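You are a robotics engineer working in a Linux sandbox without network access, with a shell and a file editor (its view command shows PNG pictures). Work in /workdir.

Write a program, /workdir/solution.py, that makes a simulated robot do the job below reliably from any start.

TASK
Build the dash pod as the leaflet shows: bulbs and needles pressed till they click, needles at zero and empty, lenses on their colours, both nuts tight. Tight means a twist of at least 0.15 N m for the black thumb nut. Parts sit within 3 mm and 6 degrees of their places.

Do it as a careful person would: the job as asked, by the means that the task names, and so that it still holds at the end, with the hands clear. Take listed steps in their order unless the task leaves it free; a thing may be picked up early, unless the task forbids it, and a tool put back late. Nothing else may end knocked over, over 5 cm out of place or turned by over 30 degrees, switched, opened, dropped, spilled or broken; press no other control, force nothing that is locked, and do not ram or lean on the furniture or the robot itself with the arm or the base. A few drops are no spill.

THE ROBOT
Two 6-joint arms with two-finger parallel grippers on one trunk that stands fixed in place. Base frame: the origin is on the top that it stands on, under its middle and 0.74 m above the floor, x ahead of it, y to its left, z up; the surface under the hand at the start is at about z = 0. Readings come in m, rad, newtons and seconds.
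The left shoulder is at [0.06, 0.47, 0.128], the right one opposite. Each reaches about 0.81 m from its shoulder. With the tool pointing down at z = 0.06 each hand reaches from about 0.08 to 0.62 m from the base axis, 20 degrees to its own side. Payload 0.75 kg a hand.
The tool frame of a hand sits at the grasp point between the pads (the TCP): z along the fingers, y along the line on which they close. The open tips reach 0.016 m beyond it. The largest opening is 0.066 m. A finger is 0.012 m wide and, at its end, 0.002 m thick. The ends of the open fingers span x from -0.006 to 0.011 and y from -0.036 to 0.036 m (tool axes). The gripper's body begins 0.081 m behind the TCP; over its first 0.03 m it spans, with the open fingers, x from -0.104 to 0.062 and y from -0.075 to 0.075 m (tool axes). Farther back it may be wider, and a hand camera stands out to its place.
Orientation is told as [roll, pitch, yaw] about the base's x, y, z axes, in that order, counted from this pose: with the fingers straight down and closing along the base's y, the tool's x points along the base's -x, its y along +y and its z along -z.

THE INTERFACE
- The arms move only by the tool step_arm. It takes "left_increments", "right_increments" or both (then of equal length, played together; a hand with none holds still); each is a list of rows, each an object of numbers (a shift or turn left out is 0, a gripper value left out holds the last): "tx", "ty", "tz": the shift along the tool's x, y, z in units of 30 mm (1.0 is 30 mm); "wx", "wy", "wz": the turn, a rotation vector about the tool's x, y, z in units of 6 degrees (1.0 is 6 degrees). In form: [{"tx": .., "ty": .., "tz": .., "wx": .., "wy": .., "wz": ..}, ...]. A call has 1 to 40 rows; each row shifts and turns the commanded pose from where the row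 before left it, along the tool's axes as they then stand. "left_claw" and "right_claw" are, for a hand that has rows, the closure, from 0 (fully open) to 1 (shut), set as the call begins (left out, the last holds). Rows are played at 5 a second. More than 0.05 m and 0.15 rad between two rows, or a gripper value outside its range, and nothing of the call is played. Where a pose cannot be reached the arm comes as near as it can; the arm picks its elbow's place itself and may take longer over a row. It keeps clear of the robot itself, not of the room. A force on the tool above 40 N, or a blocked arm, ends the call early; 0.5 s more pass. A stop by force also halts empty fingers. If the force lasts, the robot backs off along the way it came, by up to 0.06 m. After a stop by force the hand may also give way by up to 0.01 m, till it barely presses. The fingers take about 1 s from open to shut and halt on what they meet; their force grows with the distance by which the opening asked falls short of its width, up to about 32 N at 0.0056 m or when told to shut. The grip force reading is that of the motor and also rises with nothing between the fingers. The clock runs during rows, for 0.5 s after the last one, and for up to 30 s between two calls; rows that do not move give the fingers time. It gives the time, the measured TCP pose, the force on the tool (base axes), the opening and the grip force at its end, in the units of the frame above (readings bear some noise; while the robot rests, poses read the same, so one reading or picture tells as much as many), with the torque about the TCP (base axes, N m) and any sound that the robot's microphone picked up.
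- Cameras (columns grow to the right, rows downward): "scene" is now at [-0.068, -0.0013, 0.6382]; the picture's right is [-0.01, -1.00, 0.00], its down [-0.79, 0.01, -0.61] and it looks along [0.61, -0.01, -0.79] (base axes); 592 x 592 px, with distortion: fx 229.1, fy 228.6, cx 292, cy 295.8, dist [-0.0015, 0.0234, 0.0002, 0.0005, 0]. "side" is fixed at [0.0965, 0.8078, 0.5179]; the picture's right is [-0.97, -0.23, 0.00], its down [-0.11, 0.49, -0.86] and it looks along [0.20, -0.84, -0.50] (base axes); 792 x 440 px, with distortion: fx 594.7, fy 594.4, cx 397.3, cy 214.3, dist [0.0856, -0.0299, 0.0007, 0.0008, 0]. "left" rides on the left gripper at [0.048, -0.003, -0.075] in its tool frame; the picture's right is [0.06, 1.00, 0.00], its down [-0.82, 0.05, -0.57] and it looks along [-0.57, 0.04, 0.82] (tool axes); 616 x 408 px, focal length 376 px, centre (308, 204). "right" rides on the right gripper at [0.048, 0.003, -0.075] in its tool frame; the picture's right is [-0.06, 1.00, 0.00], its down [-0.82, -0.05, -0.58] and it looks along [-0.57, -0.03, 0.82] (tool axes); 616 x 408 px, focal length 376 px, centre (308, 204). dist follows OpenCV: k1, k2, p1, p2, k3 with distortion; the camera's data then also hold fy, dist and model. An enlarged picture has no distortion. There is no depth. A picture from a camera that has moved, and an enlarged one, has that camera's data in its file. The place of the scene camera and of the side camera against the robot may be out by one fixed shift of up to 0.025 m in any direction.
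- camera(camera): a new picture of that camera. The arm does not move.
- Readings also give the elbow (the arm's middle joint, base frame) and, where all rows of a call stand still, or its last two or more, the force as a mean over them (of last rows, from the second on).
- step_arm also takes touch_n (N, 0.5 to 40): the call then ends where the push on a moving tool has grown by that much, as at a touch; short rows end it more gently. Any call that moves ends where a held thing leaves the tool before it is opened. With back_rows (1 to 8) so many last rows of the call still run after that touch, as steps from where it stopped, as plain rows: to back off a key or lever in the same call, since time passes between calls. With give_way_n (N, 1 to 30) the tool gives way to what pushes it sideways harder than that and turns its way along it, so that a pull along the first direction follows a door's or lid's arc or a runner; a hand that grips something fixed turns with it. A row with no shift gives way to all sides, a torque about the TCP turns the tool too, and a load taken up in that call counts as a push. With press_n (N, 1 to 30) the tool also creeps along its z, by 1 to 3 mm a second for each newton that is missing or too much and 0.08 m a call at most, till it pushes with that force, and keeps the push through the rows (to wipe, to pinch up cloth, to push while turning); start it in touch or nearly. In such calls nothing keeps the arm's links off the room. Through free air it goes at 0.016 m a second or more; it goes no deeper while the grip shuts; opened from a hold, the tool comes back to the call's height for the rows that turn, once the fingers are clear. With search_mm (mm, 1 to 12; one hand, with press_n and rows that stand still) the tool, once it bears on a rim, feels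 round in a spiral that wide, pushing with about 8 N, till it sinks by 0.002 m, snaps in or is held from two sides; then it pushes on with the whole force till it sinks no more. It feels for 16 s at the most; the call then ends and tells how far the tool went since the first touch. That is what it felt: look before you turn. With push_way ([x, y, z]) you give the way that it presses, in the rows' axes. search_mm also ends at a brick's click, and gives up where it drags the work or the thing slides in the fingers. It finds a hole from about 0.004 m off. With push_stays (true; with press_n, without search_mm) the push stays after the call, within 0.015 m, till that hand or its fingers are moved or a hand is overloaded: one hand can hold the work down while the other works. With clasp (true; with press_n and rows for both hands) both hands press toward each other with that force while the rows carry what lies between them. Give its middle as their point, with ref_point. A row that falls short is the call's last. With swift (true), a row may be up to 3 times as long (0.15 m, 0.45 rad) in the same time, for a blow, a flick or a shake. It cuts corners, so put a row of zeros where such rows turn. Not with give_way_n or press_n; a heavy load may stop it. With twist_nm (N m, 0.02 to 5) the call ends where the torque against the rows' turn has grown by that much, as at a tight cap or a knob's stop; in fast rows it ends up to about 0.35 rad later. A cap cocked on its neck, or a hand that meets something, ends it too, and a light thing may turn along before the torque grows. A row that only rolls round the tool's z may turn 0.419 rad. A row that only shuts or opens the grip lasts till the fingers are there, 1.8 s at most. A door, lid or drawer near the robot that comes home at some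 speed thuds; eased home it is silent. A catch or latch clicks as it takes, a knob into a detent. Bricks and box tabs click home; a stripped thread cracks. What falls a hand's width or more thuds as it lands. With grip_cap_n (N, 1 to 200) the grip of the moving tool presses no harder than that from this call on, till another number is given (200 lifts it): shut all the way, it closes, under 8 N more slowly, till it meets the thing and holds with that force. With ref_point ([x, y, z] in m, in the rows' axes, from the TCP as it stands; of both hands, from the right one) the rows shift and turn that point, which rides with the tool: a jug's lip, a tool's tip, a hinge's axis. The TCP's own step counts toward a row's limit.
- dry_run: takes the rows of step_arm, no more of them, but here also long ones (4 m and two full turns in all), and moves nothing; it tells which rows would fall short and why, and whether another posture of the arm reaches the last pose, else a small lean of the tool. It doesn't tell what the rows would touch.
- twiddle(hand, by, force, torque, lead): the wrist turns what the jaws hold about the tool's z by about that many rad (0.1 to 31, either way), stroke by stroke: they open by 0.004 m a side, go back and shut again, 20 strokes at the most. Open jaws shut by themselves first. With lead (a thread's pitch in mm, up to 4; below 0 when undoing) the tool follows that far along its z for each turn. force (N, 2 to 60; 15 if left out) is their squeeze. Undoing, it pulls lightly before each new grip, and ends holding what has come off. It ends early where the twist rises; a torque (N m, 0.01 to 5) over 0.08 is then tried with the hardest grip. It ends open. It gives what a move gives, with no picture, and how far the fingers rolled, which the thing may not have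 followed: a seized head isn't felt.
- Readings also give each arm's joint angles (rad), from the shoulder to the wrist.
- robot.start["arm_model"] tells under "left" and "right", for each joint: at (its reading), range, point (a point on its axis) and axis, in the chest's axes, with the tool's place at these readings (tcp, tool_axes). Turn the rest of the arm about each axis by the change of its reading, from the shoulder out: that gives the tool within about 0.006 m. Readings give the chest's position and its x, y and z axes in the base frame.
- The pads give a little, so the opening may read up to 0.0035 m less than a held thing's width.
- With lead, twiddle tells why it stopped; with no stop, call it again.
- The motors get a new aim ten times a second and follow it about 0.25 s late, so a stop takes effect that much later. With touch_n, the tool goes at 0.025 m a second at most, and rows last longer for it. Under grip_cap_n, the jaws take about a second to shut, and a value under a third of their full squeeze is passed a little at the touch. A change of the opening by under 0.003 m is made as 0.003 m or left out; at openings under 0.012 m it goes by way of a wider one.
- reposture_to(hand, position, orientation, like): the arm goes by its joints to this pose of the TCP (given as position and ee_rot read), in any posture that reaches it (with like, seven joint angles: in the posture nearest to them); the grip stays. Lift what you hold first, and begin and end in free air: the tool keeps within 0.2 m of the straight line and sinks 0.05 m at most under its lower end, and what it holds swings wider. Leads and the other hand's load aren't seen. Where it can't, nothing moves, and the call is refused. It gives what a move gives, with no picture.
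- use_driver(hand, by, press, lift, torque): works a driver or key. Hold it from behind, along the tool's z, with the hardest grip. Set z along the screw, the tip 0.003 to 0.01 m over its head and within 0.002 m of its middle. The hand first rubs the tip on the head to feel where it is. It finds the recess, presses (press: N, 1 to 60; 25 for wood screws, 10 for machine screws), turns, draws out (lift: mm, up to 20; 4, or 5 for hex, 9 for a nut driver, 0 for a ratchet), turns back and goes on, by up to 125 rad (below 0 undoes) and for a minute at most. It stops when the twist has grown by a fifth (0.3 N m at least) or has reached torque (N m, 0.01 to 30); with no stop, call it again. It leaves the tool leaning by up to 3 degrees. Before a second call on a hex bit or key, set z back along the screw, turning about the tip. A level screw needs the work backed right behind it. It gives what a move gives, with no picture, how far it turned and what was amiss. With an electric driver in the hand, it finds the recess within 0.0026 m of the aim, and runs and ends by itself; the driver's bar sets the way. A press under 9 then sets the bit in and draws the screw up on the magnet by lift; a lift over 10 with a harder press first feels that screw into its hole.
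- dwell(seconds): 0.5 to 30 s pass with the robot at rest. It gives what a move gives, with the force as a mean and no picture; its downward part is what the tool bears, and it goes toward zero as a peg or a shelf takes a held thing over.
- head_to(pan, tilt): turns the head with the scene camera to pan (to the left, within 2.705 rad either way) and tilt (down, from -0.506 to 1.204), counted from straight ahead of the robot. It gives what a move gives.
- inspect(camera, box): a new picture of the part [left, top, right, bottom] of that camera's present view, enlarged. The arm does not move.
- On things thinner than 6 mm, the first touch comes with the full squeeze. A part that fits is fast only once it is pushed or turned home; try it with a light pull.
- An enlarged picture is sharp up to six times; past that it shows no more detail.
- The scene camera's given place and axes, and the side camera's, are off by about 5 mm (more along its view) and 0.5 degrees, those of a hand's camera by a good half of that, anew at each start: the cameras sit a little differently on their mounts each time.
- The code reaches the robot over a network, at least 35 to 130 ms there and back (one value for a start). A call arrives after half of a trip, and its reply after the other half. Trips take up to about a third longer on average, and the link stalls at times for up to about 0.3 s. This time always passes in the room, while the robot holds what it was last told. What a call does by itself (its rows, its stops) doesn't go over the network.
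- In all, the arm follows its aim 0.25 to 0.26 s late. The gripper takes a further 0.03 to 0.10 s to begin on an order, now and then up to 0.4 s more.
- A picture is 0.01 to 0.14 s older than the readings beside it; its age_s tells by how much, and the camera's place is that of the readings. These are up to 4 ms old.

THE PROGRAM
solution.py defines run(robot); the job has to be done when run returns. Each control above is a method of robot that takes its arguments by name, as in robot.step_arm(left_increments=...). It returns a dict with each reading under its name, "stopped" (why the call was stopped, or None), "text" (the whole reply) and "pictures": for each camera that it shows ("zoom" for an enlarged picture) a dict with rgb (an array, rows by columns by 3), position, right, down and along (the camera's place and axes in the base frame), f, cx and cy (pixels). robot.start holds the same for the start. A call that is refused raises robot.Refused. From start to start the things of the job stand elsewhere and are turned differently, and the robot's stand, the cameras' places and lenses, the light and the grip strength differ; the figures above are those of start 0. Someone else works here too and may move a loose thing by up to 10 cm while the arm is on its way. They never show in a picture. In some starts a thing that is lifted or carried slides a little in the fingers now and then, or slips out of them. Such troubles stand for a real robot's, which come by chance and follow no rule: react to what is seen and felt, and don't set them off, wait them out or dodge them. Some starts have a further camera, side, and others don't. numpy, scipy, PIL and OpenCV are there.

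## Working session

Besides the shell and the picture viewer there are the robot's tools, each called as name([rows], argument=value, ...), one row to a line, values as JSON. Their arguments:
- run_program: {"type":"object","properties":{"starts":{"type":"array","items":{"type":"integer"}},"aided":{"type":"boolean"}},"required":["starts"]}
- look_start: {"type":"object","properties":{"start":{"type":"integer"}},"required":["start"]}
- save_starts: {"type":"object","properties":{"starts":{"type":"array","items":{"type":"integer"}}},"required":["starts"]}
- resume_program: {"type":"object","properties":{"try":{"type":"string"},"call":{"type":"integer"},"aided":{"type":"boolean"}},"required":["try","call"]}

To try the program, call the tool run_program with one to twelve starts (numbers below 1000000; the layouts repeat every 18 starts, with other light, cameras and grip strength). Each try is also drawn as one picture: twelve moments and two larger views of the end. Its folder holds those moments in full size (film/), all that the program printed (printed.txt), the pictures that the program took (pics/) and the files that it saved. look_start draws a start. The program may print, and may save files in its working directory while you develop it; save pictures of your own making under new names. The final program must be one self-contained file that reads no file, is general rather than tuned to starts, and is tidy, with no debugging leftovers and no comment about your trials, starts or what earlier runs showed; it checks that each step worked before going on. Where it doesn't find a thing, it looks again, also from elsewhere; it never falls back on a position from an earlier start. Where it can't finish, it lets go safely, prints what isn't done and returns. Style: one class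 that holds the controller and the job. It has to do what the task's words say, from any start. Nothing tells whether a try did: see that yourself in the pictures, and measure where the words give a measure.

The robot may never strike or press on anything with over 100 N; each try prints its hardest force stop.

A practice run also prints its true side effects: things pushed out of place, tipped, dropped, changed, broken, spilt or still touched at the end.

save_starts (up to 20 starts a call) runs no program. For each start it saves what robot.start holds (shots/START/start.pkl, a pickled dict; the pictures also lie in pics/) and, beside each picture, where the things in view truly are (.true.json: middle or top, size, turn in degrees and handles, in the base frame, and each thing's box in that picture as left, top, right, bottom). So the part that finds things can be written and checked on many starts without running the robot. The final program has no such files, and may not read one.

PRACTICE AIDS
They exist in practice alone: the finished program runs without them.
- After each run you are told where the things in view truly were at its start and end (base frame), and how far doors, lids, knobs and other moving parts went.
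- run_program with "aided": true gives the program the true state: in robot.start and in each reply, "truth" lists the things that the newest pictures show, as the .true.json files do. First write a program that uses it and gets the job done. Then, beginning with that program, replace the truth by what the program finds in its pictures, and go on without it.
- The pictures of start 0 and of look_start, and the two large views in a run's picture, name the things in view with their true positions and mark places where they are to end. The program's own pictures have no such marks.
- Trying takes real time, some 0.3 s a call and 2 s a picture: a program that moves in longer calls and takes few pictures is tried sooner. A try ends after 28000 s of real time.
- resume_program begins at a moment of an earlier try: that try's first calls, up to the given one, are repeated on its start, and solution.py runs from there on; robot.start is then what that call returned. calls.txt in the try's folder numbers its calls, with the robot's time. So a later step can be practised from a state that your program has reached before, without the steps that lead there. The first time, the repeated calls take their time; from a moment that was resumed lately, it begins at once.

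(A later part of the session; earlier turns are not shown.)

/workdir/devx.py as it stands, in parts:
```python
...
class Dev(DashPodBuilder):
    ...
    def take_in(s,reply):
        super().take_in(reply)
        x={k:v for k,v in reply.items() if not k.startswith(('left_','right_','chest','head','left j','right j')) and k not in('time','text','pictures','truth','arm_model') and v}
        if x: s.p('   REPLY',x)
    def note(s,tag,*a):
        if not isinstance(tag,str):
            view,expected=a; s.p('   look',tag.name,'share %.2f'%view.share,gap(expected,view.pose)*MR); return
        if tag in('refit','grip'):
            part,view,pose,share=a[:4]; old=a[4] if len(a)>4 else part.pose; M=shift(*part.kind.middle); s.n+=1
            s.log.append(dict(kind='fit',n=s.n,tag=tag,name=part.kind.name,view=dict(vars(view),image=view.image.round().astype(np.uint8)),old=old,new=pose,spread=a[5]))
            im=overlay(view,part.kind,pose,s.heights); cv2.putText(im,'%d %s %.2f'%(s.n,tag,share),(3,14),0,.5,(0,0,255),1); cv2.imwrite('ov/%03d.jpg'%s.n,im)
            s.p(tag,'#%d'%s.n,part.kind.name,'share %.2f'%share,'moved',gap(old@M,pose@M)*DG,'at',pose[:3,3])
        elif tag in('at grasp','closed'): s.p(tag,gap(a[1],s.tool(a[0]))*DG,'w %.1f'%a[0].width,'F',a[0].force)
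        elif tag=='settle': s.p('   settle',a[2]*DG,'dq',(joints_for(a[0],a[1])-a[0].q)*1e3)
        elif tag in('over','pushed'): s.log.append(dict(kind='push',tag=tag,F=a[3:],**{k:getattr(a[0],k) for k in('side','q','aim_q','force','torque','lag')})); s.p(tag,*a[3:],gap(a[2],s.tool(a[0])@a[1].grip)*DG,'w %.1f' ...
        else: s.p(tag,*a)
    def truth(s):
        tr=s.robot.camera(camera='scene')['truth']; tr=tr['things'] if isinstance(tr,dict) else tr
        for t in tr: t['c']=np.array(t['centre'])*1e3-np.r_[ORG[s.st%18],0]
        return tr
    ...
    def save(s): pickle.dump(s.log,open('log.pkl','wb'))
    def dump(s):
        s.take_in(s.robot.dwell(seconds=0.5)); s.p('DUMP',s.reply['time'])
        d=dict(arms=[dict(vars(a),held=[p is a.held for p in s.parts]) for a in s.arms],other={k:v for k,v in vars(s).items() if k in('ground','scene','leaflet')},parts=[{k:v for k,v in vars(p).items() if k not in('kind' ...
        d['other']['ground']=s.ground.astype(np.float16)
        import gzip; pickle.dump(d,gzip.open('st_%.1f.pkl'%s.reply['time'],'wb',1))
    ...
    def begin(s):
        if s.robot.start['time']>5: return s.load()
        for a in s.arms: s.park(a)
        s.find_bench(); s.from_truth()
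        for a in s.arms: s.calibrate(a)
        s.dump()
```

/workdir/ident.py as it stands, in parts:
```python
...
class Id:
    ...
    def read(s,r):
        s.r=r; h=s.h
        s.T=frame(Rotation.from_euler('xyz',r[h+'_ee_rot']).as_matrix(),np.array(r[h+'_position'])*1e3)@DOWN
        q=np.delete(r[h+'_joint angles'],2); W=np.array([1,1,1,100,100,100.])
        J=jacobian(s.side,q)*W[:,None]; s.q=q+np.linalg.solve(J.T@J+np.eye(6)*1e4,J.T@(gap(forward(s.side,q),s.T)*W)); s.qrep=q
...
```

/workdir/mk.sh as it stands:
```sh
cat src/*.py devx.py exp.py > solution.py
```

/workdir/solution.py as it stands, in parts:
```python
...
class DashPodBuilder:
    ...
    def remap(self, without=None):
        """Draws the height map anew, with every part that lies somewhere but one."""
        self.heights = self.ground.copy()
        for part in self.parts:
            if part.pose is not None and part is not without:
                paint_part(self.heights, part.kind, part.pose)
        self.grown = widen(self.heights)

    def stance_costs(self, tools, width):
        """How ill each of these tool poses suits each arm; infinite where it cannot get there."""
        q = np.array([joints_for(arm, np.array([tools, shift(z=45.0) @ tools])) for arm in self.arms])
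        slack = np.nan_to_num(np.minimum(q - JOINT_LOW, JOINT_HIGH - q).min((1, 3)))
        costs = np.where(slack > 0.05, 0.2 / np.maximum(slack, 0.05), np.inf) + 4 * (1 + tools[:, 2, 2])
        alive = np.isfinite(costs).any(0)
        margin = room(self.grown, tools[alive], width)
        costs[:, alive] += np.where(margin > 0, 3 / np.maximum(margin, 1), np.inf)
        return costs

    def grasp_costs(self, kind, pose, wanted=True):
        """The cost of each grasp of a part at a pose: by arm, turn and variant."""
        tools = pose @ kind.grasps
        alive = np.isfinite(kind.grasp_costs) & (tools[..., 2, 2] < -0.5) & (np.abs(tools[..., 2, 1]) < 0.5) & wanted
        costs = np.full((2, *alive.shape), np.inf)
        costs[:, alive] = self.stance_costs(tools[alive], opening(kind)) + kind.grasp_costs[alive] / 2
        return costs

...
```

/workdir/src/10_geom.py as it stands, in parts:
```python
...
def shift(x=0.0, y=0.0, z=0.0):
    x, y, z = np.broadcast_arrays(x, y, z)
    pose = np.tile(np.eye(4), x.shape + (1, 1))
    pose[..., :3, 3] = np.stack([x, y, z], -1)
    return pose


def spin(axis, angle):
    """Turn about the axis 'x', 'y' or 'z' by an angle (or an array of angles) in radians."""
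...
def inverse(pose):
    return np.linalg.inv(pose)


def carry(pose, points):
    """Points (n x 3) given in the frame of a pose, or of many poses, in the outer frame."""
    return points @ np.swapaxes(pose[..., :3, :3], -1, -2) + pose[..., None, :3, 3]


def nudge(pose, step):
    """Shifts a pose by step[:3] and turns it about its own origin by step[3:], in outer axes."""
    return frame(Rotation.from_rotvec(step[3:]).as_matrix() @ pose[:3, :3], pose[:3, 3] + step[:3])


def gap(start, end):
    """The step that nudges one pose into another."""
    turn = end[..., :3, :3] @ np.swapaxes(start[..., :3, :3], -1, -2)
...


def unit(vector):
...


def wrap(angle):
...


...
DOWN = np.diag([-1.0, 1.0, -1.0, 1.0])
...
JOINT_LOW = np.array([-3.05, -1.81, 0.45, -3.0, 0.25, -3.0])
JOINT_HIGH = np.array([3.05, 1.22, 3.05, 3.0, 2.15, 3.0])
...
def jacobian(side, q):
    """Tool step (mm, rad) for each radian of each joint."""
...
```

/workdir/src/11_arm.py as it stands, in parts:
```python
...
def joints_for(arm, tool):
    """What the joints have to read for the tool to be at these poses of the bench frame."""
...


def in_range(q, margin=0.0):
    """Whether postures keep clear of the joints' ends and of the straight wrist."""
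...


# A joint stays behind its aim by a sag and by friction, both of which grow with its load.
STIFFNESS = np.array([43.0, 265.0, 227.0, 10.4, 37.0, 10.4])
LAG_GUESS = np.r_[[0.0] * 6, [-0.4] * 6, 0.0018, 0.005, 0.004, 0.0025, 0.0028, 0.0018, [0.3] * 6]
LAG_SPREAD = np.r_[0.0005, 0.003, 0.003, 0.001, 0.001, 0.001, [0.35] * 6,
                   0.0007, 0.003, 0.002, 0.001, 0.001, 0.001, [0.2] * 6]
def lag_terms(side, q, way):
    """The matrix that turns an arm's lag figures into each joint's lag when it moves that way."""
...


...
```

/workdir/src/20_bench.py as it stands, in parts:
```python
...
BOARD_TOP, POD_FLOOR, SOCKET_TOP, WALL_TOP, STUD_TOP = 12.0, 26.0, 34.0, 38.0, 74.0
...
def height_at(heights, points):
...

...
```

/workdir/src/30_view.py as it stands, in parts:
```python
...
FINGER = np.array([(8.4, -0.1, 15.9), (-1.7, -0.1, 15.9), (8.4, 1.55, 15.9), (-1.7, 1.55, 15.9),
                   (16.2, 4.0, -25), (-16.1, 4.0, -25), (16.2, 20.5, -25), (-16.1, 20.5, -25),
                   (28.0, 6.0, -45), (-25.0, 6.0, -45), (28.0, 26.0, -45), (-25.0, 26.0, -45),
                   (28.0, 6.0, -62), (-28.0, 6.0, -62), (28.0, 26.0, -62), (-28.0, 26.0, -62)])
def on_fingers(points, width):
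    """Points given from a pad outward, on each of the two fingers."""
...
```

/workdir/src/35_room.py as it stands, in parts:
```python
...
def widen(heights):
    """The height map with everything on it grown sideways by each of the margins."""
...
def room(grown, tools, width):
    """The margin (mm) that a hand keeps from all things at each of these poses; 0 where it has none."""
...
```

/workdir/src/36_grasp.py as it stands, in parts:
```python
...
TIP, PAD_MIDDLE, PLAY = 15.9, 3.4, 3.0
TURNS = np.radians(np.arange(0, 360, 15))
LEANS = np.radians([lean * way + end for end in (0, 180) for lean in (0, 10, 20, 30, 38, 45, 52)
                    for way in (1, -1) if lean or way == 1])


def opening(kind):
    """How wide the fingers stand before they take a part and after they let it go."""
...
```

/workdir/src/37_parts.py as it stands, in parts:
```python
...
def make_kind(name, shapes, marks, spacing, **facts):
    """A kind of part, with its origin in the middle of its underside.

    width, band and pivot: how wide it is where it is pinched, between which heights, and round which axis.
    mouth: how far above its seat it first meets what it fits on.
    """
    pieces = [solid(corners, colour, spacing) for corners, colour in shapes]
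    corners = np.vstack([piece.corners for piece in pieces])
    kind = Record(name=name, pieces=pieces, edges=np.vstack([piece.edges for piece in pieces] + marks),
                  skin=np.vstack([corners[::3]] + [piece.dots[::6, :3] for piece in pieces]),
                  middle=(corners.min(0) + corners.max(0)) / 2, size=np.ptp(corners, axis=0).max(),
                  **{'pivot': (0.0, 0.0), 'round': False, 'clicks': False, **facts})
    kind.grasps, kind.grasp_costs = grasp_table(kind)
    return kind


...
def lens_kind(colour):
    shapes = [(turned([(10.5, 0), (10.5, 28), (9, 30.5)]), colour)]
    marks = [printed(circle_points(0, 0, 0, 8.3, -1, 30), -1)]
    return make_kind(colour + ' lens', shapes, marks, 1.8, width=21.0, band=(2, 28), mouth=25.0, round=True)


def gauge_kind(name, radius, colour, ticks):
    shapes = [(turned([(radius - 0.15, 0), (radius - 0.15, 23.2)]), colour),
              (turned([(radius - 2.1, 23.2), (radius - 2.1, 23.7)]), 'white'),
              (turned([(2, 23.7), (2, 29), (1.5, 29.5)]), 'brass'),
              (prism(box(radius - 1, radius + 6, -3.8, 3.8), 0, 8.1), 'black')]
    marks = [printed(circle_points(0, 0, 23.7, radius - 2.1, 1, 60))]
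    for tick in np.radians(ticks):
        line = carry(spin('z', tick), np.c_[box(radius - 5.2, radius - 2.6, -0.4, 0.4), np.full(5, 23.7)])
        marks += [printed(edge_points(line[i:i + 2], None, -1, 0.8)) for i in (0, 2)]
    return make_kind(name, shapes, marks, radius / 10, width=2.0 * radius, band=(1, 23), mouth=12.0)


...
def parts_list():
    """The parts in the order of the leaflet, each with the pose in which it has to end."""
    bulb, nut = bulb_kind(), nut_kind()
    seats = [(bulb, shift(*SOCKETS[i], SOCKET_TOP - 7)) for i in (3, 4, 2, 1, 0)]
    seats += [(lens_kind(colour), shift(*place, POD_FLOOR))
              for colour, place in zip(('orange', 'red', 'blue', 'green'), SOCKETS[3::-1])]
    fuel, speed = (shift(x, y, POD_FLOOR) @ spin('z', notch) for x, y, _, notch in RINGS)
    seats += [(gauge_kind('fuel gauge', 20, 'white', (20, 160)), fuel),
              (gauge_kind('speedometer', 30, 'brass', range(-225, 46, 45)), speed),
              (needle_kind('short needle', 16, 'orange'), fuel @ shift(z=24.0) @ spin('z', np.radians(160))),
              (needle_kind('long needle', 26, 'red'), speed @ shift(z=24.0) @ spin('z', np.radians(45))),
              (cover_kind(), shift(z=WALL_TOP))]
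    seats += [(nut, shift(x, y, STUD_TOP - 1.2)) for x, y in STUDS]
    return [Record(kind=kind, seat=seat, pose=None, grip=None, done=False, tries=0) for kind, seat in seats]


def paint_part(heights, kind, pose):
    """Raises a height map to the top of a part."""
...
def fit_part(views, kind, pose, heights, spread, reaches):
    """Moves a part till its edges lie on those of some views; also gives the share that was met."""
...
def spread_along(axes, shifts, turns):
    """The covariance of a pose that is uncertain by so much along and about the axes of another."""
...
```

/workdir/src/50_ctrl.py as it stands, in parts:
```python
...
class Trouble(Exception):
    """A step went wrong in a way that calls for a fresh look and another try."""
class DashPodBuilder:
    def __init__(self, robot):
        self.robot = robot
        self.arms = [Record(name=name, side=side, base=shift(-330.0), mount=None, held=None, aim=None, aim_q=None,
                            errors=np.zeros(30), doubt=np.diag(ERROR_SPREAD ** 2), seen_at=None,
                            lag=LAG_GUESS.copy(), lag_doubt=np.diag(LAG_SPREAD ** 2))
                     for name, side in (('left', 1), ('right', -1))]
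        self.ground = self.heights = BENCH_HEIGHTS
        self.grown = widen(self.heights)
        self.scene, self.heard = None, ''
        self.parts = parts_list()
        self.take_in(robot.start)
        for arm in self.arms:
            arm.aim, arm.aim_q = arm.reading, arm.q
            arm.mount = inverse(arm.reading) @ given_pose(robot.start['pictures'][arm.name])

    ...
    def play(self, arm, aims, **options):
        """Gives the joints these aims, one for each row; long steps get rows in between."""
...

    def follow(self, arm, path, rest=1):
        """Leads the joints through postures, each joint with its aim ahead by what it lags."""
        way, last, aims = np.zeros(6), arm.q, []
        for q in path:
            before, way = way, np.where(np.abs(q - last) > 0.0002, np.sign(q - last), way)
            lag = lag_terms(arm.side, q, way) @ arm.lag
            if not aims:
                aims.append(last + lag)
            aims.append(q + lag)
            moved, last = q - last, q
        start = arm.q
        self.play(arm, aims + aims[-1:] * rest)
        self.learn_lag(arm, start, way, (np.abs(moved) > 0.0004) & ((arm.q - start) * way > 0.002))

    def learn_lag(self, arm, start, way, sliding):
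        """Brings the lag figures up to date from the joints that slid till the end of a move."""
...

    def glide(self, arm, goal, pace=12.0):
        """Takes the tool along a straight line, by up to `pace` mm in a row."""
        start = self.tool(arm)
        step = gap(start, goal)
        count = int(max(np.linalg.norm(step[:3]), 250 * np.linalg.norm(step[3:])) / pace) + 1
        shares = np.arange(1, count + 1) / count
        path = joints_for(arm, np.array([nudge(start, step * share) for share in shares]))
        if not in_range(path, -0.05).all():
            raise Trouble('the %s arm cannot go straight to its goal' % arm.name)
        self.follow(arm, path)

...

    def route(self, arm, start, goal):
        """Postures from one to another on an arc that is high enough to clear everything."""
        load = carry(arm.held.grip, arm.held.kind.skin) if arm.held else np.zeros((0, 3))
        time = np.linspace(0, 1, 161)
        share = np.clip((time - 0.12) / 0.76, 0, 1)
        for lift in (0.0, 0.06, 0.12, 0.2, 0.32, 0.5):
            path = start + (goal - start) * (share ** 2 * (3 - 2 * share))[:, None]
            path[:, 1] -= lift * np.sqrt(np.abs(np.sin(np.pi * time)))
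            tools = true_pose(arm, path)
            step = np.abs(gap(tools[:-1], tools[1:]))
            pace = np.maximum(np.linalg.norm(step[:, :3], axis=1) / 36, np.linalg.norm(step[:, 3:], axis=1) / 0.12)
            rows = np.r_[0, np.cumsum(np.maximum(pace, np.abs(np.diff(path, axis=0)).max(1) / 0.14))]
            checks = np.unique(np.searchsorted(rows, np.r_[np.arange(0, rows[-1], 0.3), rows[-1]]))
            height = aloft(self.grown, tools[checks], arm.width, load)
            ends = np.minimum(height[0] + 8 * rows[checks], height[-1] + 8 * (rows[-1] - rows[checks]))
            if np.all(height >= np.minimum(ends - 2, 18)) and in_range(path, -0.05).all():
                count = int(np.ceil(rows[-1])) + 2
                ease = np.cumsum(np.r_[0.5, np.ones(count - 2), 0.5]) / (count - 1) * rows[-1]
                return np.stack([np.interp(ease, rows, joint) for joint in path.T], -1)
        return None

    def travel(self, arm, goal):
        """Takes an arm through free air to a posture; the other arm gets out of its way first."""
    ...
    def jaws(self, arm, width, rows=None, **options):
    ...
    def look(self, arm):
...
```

View /workdir/tmp/a.png

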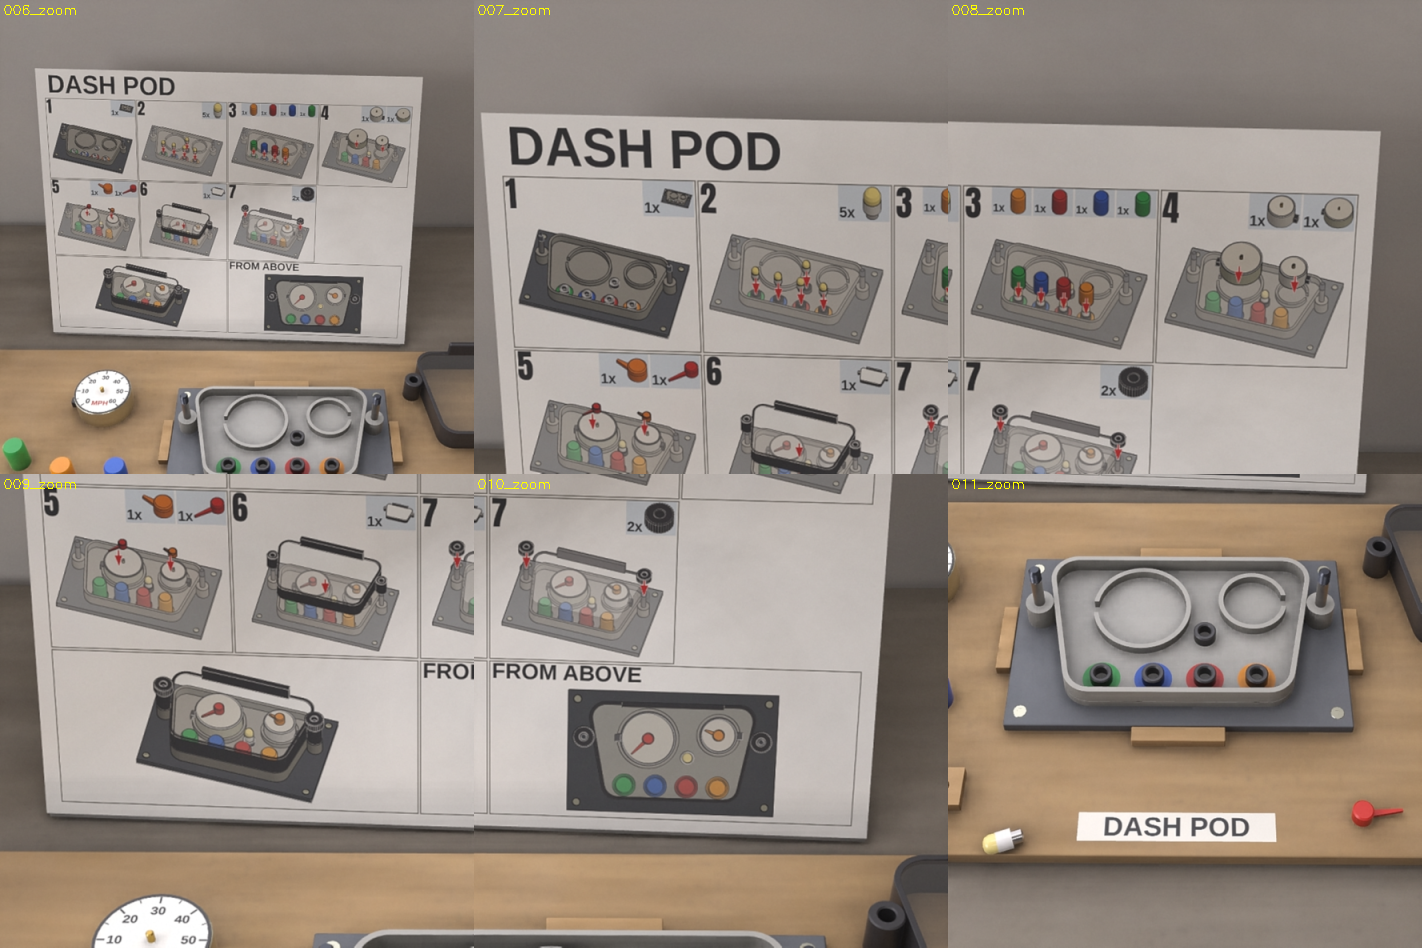

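```bash
cd /workdir
python3 - <<'E'
import re
def sub(f,a,b,c=1):
    s=open(f).read(); assert a in s,(f,a); open(f,'w').write(s.replace(a,b,c))
sub('src/11_arm.py','''STIFFNESS = np.array([43.0, 265.0, 227.0, 10.4, 37.0, 10.4])
''','''STIFFNESS = np.array([43.0, 265.0, 227.0, 10.4, 37.0, 10.4])
PUSH_STIFFNESS = np.array([55.0, 250.0, 220.0, 55.0, 70.0, 30.0])
''')
sub('src/36_grasp.py','''LEANS = np.radians([lean * way + end for end in (0, 180) for lean in (0, 10, 20, 30, 38, 45, 52)
                    for way in (1, -1) if lean or way == 1])
''','''LEANS = np.radians([0, 180] + [lean * way for lean in (10, 20, 30, 38, 45, 52, 70, 90, 110, 128, 142, 160) for way in (1, -1)])
LEAN_LIMITS = np.radians([-52, 39])
PAD = shift(PAD_MIDDLE, 0.0, TIP - 3)
''')
s=open('src/36_grasp.py').read()
s+='''def lean_of(grasps):
    """The angle, about the line on which the fingers close, between a tool and a part's axis."""
    return np.arctan2(grasps[..., 2, 0], -grasps[..., 2, 2])


def level(kind, pose):
    """A round part's pose, turned about its own axis till its y axis lies level."""
    return pose @ spin('z', kind.round * np.arctan2(pose[2, 1], pose[2, 0]))


def pinched(kind, grip):
    """How a part ends in the hand, once the fingers have squared and centred it."""
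    middle = shift(*kind.pivot, np.mean(kind.band))
    pose = grip @ middle
    if kind.name == 'cover':
        turn = np.cross(pose[:3, 0], (0, np.sign(pose[1, 0]), 0))
    else:
        turn = np.cross(pose[:3, 2], unit(pose[:3, 2] * (1, 0, 1)))
    return nudge(pose, np.r_[0, -pose[1, 3], 0, turn]) @ inverse(middle)


def raised(tool, height):
    """A tool's pose drawn up by a height, along the faces of its fingers."""
    return shift(*height * unit(np.array([0, 0, 1.0]) - tool[2, 1] * tool[:3, 1])) @ tool


'''
open('src/36_grasp.py','w').write(s)
sub('src/37_parts.py',"mouth: how far above its seat it first meets what it fits on.","mouth and clear: how far above its seat it has to find its way in, and is clear of what it goes over.")
sub('src/37_parts.py',"'clicks': False, **facts}","'clicks': False, 'clear': facts['mouth'], **facts}")
sub('src/37_parts.py',"mouth=25.0, round","mouth=8.0, clear=26.0, round")
sub('src/37_parts.py',"mouth=12.0)","mouth=7.0, clear=12.0)")
sub('src/37_parts.py',"done=False, tries=0","done=False, clicked=False")
sub('src/50_ctrl.py','''    def follow(self, arm, path, rest=1):''','''    def follow(self, arm, path, rest=1, free=True):''')
sub('src/50_ctrl.py','''        self.learn_lag(arm, start, way, (np.abs(moved) > 0.0004) & ((arm.q - start) * way > 0.002))''','''        self.learn_lag(arm, start, way, free & (np.abs(moved) > 0.0004) & ((arm.q - start) * way > 0.002))''')
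s=open('src/50_ctrl.py').read()
a=s.index('    def glide('); b=s.index('    def route(')
s=s[:a]+'''    def glide(self, arm, goal, pace=8.0, free=True):
        """Takes the fingertips along a straight line, by up to `pace` mm in a row."""
        start = self.tool(arm) @ PAD
        step = gap(start, goal @ PAD)
        count = int(max(np.linalg.norm(step[:3]), 100 * np.linalg.norm(step[3:])) / pace) + 1
        shares = np.arange(1, count + 1) / count
        path = joints_for(arm, np.array([nudge(start, step * share) for share in shares]) @ inverse(PAD))
        if not in_range(path, -0.05).all():
            raise Trouble('the %s arm cannot go straight to its goal' % arm.name)
        self.follow(arm, path, free=free)

    def dip(self, arm, goal, heights):
        """Leads the tool through these heights over a pose."""
        path = joints_for(arm, shift(z=np.array(heights, float)) @ goal)
        if not in_range(path, -0.05).all():
            raise Trouble('the %s arm cannot reach its goal' % arm.name)
        self.follow(arm, path, free=False)

    def settle(self, arm, goal, tolerance, point=PAD, tries=6):
        """Lowers the tool to a goal, each time with a better aim, till a point that rides on it is near enough."""
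        bias = np.zeros(3)
        for attempt in range(tries):
            self.dip(arm, shift(*bias) @ goal, (6, 6, 4, 2, 0) if attempt else (4, 2, 0))
            miss = gap(self.tool(arm) @ point, goal @ point)[:3]
            self.note('settle', miss, bias, arm.force)
            if np.linalg.norm(miss / tolerance) < 1 + 0.15 * attempt:
                break
            bias += np.clip(0.6 * miss, -1.5, 1.5)
        return bias

'''+s[b:]
s=s.replace("self.scene, self.heard = None, ''","self.scene, self.heard = None, ''\n        self.dice = np.random.default_rng(0)")
open('src/50_ctrl.py','w').write(s)
E
cat > src/60_plan.py <<'E'
    # ------------------------------------------------------------ planning

    def remap(self, without=None):
        """Draws the height map anew, with every part that lies somewhere but one."""
        self.heights = self.ground.copy()
        for part in self.parts:
            if part.pose is not None and part is not without:
                paint_part(self.heights, part.kind, part.pose)
        self.grown = widen(self.heights)

    def stance_costs(self, tools, width):
        """How ill each of these tool poses suits each arm; infinite where it cannot get there."""
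        q = np.array([joints_for(arm, np.array([tools, shift(z=45.0) @ tools])) for arm in self.arms])
        slack = np.nan_to_num(np.minimum(q - JOINT_LOW, JOINT_HIGH - q).min((1, 3)))
        costs = np.where(slack > 0.05, 0.2 / np.maximum(slack, 0.05), np.inf) + 4 * (1 + tools[:, 2, 2])
        alive = np.isfinite(costs).any(0)
        margin = room(self.grown, tools[alive], width)
        costs[:, alive] += np.where(margin > 0, 3 / np.maximum(margin, 1), np.inf)
        return costs

    def grasp_costs(self, kind, pose, wanted=True):
        """The cost of each grasp of a part at a pose: by arm, turn and variant."""
        tools = pose @ kind.grasps
        roll = np.abs(tools[..., 2, 1])
        alive = np.isfinite(kind.grasp_costs) & (tools[..., 2, 2] < -0.5) & (roll < 0.5) & wanted
        costs = np.full((2, *alive.shape), np.inf)
        costs[:, alive] = self.stance_costs(tools[alive], opening(kind)) + (kind.grasp_costs / 2 + 6 * roll)[alive]
        return costs

    def onward_costs(self, part):
        """What each grasp costs from there on: at the part's seat, or else by way of a new grasp."""
        kind, lean = part.kind, np.abs(lean_of(part.kind.grasps))
        costs = self.grasp_costs(kind, part.seat, (lean < 0.01) | (kind.name != 'nut'))
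        costs = costs.min(1, keepdims=True) if kind.round else costs
        return np.minimum(costs, np.select([lean < 0.95, lean < 2.5], [20, 40], 60))

    def best_grasp(self, part, pose, onward, wanted=True):
        """The arm and the grasp with which to take a part up from a pose, and what they cost."""
        costs = self.grasp_costs(part.kind, pose, wanted) + onward + self.dice.uniform(0, self.unrest, part.kind.grasp_costs.shape)
        side, turn, variant = np.unravel_index(costs.argmin(), costs.shape)
        return self.arms[side], part.kind.grasps[turn, variant], costs.min()

    def best_seat(self, arm, part):
        """The seat of a part, turned so as to suit the hand that holds it; None if that cannot get it there."""
        seats = part.seat @ spin('z', TURNS if part.kind.round else TURNS[:1])
        tools = seats @ inverse(part.grip)
        costs = np.array([self.stance_costs(shift(z=height) @ tools, opening(part.kind))[self.arms.index(arm)] + 3 * height
                          for height in (0.0, 1.5)]).min(0)
        if np.isfinite(costs).any() and (part.kind.name != 'nut' or tools[0, 2, 2] < -0.995):
            return seats[costs.argmin()]
        return None

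    def stations(self, part, lean):
        """Tool poses of a given lean in which the held part rests on a free piece of the board."""
        attitude = spin('y', np.clip(lean, *LEAN_LIMITS)) @ DOWN @ inverse(PAD)
        skin = carry(part.grip, part.kind.skin)
        fingers = carry(attitude, np.vstack(on_fingers(FINGER, 0.0)))
        low = min(carry(attitude, skin)[:, 2].min(), fingers[:, 2].min() - 0.8)
        x, y, turn = self.dice.uniform((-118, -325, 0), (90, 325, 2 * np.pi), (2500, 3)).T
        tools = shift(x, y, BOARD_TOP - low) @ spin('z', turn) @ attitude
        under = carry(tools, skin[::4])
        free = (height_at(self.grown[12], under).max(1) == BOARD_TOP) & (height_at(self.heights, under).min(1) == BOARD_TOP)
        return tools[free & ((x < -60) | (np.abs(y) > 130))]

    def best_station(self, arm, part):
        """Where a hand can put its part down for a better grasp, and the lean it then swings to, if any."""
        kind, side = part.kind, self.arms.index(arm)
        leans = wrap(lean_of(inverse(part.grip)) - np.radians([0, 90, -90, 180]))
        excess = np.abs(leans - np.clip(leans, *LEAN_LIMITS))
        attitude = (excess + (0.5 if kind.name == 'bulb' else -0.1, 0, 0, 0.1)).argmin()
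        tools = self.stations(part, leans[attitude])
        costs = self.stance_costs(tools, opening(kind))[side]
        if attitude in (1, 2) and excess[0] > 0.15:
            swing = PAD @ spin('y', LEAN_LIMITS[attitude - 1] - np.clip(leans[attitude], *LEAN_LIMITS)) @ inverse(PAD)
            costs += 2 * self.stance_costs(shift(z=3.0) @ tools @ swing, opening(kind))[side]
            if np.isfinite(costs).any():
                return tools[costs.argmin()], True
        near = np.argsort(costs + np.linalg.norm(tools[:, :2, 3] - part.seat[:2, 3], axis=1) / 60)[:12]
        near, onward = near[np.isfinite(costs[near])], self.onward_costs(part)
        if not len(near):
            raise Trouble('there is no place to put the %s down' % kind.name)
        totals = [costs[i] + self.best_grasp(part, level(kind, tools[i] @ part.grip), onward)[2] for i in near]
        return tools[near[np.argmin(totals)]], False

E
cat > src/70_hand.py <<'E'
    # ------------------------------------------------------------ handling

    def measure(self, arm, part):
        """Measures anew a part that lies before a hand."""
        view = self.look(arm)
        spread = spread_along(np.eye(4), (3, 3, 1), (0.1, 0.1, 0.15))
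        pose, share = fit_part([view], part.kind, part.pose, self.heights, spread, (3, 2, 1.2, 0.8, 0.5))
        self.note('refit', part, view, pose, share, part.pose, spread)
        part.pose = pose

    def holds(self, arm):
        return arm.held is not None and arm.held.kind.width - 3.5 < arm.width < arm.held.kind.width + 1

    def check_grip(self, arm, part):
        """Measures how a part sits in the hand."""
        if not self.holds(arm):
            raise Trouble('the %s is not in the hand' % part.kind.name)
        view, tool = self.look(arm), self.tool(arm)
        guess = tool @ pinched(part.kind, part.grip)
        axes = tool @ spin('y', -lean_of(inverse(part.grip)))
        spread = spread_along(axes, (1.5, 0.25, 1.5), (0.02, 0.15, 0.1))
        pose, share = fit_part([view], part.kind, guess, self.heights, spread, (2.5, 1.5, 1.0, 0.6, 0.5))
        self.note('grip', part, view, pose, share, guess, spread)
        part.grip = inverse(tool) @ pose

    def pick(self, part):
        """Takes a part up from where it lies and returns the arm that holds it."""
        self.remap(part)
        part.pose = level(part.kind, part.pose)
        arm, grasp, cost = self.best_grasp(part, part.pose, self.onward_costs(part))
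        self.note('grasp', part.kind.name, arm.name, 'lean %.0f cost %.1f' % (np.degrees(lean_of(grasp)), cost))
        if not np.isfinite(cost):
            raise Trouble('no grasp was found for the %s' % part.kind.name)
        self.remap()
        self.jaws(arm, opening(part.kind))
        self.travel(arm, joints_for(arm, raised(part.pose @ grasp, 34.0)))
        self.remap(part)
        self.measure(arm, part)
        self.glide(arm, raised(part.pose @ grasp, 24.0))
        self.glide(arm, raised(part.pose @ grasp, 7.0), 5)
        self.take(arm, part, grasp)
        return arm

    def take(self, arm, part, grasp):
        """Shuts the fingers, which stand close over their place, on a part and lifts it."""
        self.measure(arm, part)
        self.settle(arm, part.pose @ grasp, (1.2, 1.2, 0.8), tries=4)
        self.jaws(arm, 0, rows=5)
        self.note('closed', arm, part.pose @ grasp)
        arm.held, part.grip, part.pose = part, inverse(self.tool(arm)) @ part.pose, None
        self.glide(arm, shift(z=30.0) @ self.tool(arm))
        self.check_grip(arm, part)

    def push(self, arm, goal, force, rows=3):
        """Leads the tool to a pose and has it lean downward there with a force."""
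        q = joints_for(arm, goal)
        if not in_range(q, -0.05):
            raise Trouble('the %s arm cannot reach its goal' % arm.name)
        give = -force * jacobian(arm.side, q)[2] / 1000 / PUSH_STIFFNESS
        way = np.clip((q + give - arm.q) / 0.003, -1, 1)
        aims = list(np.linspace(arm.aim_q, q + give + lag_terms(arm.side, q, way) @ arm.lag, rows + 1)[1:])
        self.play(arm, aims + aims[-1:])

    def ease(self, arm):
        """Takes the load off the tool where it is."""
        self.play(arm, list(np.linspace(arm.aim_q, arm.q + lag_terms(arm.side, arm.q, np.zeros(6)) @ arm.lag, 4)[1:]))

    def let_go(self, arm, part):
        self.ease(arm)
        part.pose, arm.held = self.tool(arm) @ part.grip, None
        self.jaws(arm, opening(part.kind), rows=4)

    def set_down(self, arm, part):
        """Puts a part on the board; one that comes to lie on its side is taken again from its other end."""
        station, tumble = self.best_station(arm, part)
        self.note('station', (station @ part.grip)[:3, 3], (station @ part.grip)[:3, 2], tumble)
        self.travel(arm, joints_for(arm, shift(z=25.0) @ station))
        self.look(arm)
        self.glide(arm, shift(z=5.0) @ station, 5)
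        self.dip(arm, station, (3, 1.5, 0))
        self.push(arm, station, 2)
        self.let_go(arm, part)
        if not tumble:
            return self.glide(arm, shift(z=30.0) @ self.tool(arm))
        part.pose = level(part.kind, part.pose)
        same_line = (part.pose @ part.kind.grasps)[..., :3, 1] @ station[:3, 1] > 0.98
        onward = self.onward_costs(part) + np.where([other is arm for other in self.arms], 0, np.inf)[:, None, None]
        _, grasp, cost = self.best_grasp(part, part.pose, onward, same_line)
        self.note('tumble', 'lean %.0f cost %.1f' % (np.degrees(lean_of(grasp)), cost))
        if not np.isfinite(cost):
            return self.glide(arm, shift(z=30.0) @ self.tool(arm))
        self.glide(arm, shift(z=3.0) @ self.tool(arm))
        self.glide(arm, shift(z=3.0) @ part.pose @ grasp)
        self.take(arm, part, grasp)

    def enter(self, arm, part, seat):
        """Lowers a part at its seat, each time with a better aim, till it has found its way in."""
        kind = part.kind
        self.travel(arm, joints_for(arm, shift(z=kind.clear + 22) @ seat @ inverse(part.grip)))
        self.check_grip(arm, part)
        self.glide(arm, shift(z=kind.clear + 7) @ seat @ inverse(part.grip), 5)
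        self.check_grip(arm, part)
        bias = self.settle(arm, shift(z=kind.clear + 3) @ seat @ inverse(part.grip), (0.8, 0.8, 2.5), part.grip, 3)
        heights = np.arange(kind.clear + 2, kind.mouth - 5.1, -1.75)
        for attempt in range(12):
            self.dip(arm, shift(*bias) @ seat @ inverse(part.grip), heights)
            miss = gap(self.tool(arm) @ part.grip, seat)
            self.note('peck', miss * (1, 1, 1, 57, 57, 57), bias, arm.force)
            if -miss[2] < kind.mouth - 2:
                return
            bias[:2] += np.clip(0.6 * miss[:2], -1, 1)
            bias[2] -= 0.8 * (arm.force[2] < 5)
            self.dip(arm, shift(*bias[:2]) @ seat @ inverse(part.grip), [kind.mouth + 6] * 2)
            self.check_grip(arm, part)
            heights = kind.mouth + np.arange(5.5, -5.1, -1.75)
        raise Trouble('the %s does not go into its seat' % kind.name)

    def insert(self, arm, part, seat):
        kind = part.kind
        self.heard = ''
        self.enter(arm, part, seat)
        self.dip(arm, seat @ inverse(part.grip), np.arange(max(kind.mouth - 6, 1), 0, -2.5))
        for force in (3, 7, 11) if kind.clicks else (3,):
            self.push(arm, seat @ inverse(part.grip), force)
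            self.note('pushed', arm, part, seat, force)
            part.clicked = 'snap' in self.heard
            if part.clicked:
                break
        self.let_go(arm, part)
        self.glide(arm, shift(z=30.0) @ self.tool(arm), 6)
        self.measure(arm, part)

    def press(self, part):
        """Presses on the top of a part with shut fingers till it clicks."""
        top = part.seat @ shift(z=2 * part.kind.middle[2])
        tools = top @ spin('z', TURNS) @ DOWN @ shift(-PAD_MIDDLE, 0.0, -TIP)
        self.remap(part)
        costs = self.stance_costs(tools, 0.0)
        if not np.isfinite(costs).any():
            raise Trouble('no hand can press the %s' % part.kind.name)
        side, turn = np.unravel_index(costs.argmin(), costs.shape)
        arm, tool = self.arms[side], tools[turn]
        self.remap()
        self.jaws(arm, 0)
        self.travel(arm, joints_for(arm, shift(z=25.0) @ tool))
        self.look(arm)
        self.glide(arm, shift(z=9.0) @ tool, 5)
        self.look(arm)
        bias = self.settle(arm, shift(z=4.5) @ tool, (0.8, 0.8, 1.5), tries=5)
        self.heard = ''
        self.dip(arm, shift(*bias) @ tool, (3, 1.5, 0))
        contact = self.tool(arm)
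        for force in range(6, 37, 5):
            self.push(arm, tool, force)
            self.note('press', force, gap(tool @ PAD, self.tool(arm) @ PAD) * (1, 1, 1, 57, 57, 57), arm.force)
            part.clicked = 'snap' in self.heard
            if part.clicked:
                break
        self.ease(arm)
        self.glide(arm, shift(z=25.0) @ tool, 6)

    def bring(self, part):
        """Brings a part from where it lies to its seat, with new grasps on the way if need be."""
        for _ in range(6):
            arm = next((arm for arm in self.arms if arm.held is part), None) or self.pick(part)
            seat = self.best_seat(arm, part)
            if seat is not None:
                return self.insert(arm, part, seat)
            self.set_down(arm, part)
        raise Trouble('no way was found to bring the %s to its seat' % part.kind.name)

E
sed -i 's/self.dice = np.random.default_rng(0)/self.dice, self.unrest = np.random.default_rng(0), 0.0/' src/50_ctrl.py
python3 - <<'E'
s=open('/workdir/devx.py').read()
s=s.replace("""        elif tag=='settle': s.p('   settle',a[2]*DG,'dq',(joints_for(a[0],a[1])-a[0].q)*1e3)\n""","")
s=s.replace("'arm_model') and v}","'arm_model') and v and k!='arm_model'}").replace("if x: s.p('   REPLY',x)","x.pop('arm_model',0)\n        if x: s.p('   REPLY',x)")
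s+='''    def tr(s,part):
        names={'bulb':'dash bulb','nut':'black thumb nut','cover':'dash pod cover'}; n=names.get(part.kind.name,part.kind.name.replace(' lens',' lamp lens'))
        c=carry(part.seat if part.pose is None else part.pose,part.kind.middle[None])[0]
        t=min((t for t in s.truth() if t['name']==n),key=lambda t:np.linalg.norm(t['c']-c),default=None)
        s.p('TRUTH',n,*((t['c'],t['tilt'],t['yaw']) if t else ()),'clicked',part.clicked)
'''
open('/workdir/devx.py','w').write(s)
E
cat > exp.py <<'E'
def run(robot):
    d=Dev(robot); d.begin()
    for p in d.parts: p.clicked=False
    try:
      for p in d.parts[:14]:
        d.bring(p)
        if p.kind.clicks and not p.clicked: d.press(p)
        d.tr(p); p.pose=p.seat; d.dump()
    finally: d.save()
E
sh mk.sh; python3 -c "import solution"; grep -n "^57\|^58\|dwell" runs/017_start7/calls.txt | head -3
```

```text
57:57 107.6 s dwell
58:58 109.9 s step_arm
```

resume_program(try="017_start7", call=57, aided=true)

```text
start 7: the program ran to its end; ended at 861 s after 474 calls; force stops 0; side effects: none; picture: runs/020_start7/film.png
truly, at the start (base frame, m): green lamp lens middle [0.424, 0.26, 0.027], turned -6.0 degrees; blue lamp lens middle [0.315, 0.15, 0.027], turned -90.0 degrees; red lamp lens middle [0.417, 0.334, 0.027], turned -154.0 degrees; orange lamp lens middle [0.314, 0.231, 0.027], turned 79.0 degrees; speedometer middle [0.41, 0.183, 0.027], turned -90.0 degrees; fuel gauge middle [0.292, 0.337, 0.027], turned -98.0 degrees; dash pod cover middle [0.411, -0.248, 0.034], turned -90.0 degrees; dash bulb middle [0.25, 0.295, 0.025], turned -90.0 degrees; dash bulb middle [0.25, 0.255, 0.025], turned -90.0 degrees; dash bulb middle [0.25, 0.215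, 0.025], turned -90.0 degrees; dash bulb middle [0.227, 0.161, 0.018], turned 8.0 degrees; dash bulb middle [0.25, 0.135, 0.025], turned -90.0 degrees; long needle middle [0.251, -0.147, 0.017], turned -171.0 degrees; short needle middle [0.288, -0.247, 0.017], turned 139.0 degrees; black thumb nut middle [0.191, -0.266, 0.012], turned 88.0 degrees; black thumb nut middle [0.321, -0.339, 0.019], turned -111.0 degrees
truly, at the end (base frame, m): green lamp lens middle [0.323, 0.041, 0.041], turned 60.0 degrees; blue lamp lens middle [0.324, 0.007, 0.041], turned 2.0 degrees; red lamp lens middle [0.323, -0.027, 0.041], turned 62.0 degrees; orange lamp lens middle [0.323, -0.061, 0.041], turned -104.0 degrees; speedometer middle [0.376, 0.019, 0.041], turned -90.0 degrees; fuel gauge middle [0.382, -0.063, 0.041], turned -91.0 degrees; dash pod cover middle [0.362, -0.01, 0.06], turned -90.0 degrees; dash bulb middle [0.323, -0.061, 0.039], turned -179.0 degrees; dash bulb middle [0.356, -0.027, 0.039], turned 45.0 degrees; dash bulb middle [0.323, -0.027, 0.039], turned -90.0 degrees; dash bulb middle [0.323, 0.041, 0.039], turned -133.0 degrees; dash bulb middle [0.323, 0.007, 0.039], turned 106.0 degrees; long needle middle [0.37, 0.022, 0.055], turned -89.0 degrees; short needle middle [0.382, -0.055, 0.055], turned -91.0 degrees; black thumb nut middle [0.191, -0.266, 0.012], turned 88.0 degrees; black thumb nut middle [0.321, -0.339, 0.019], turned -111.0 degrees
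```

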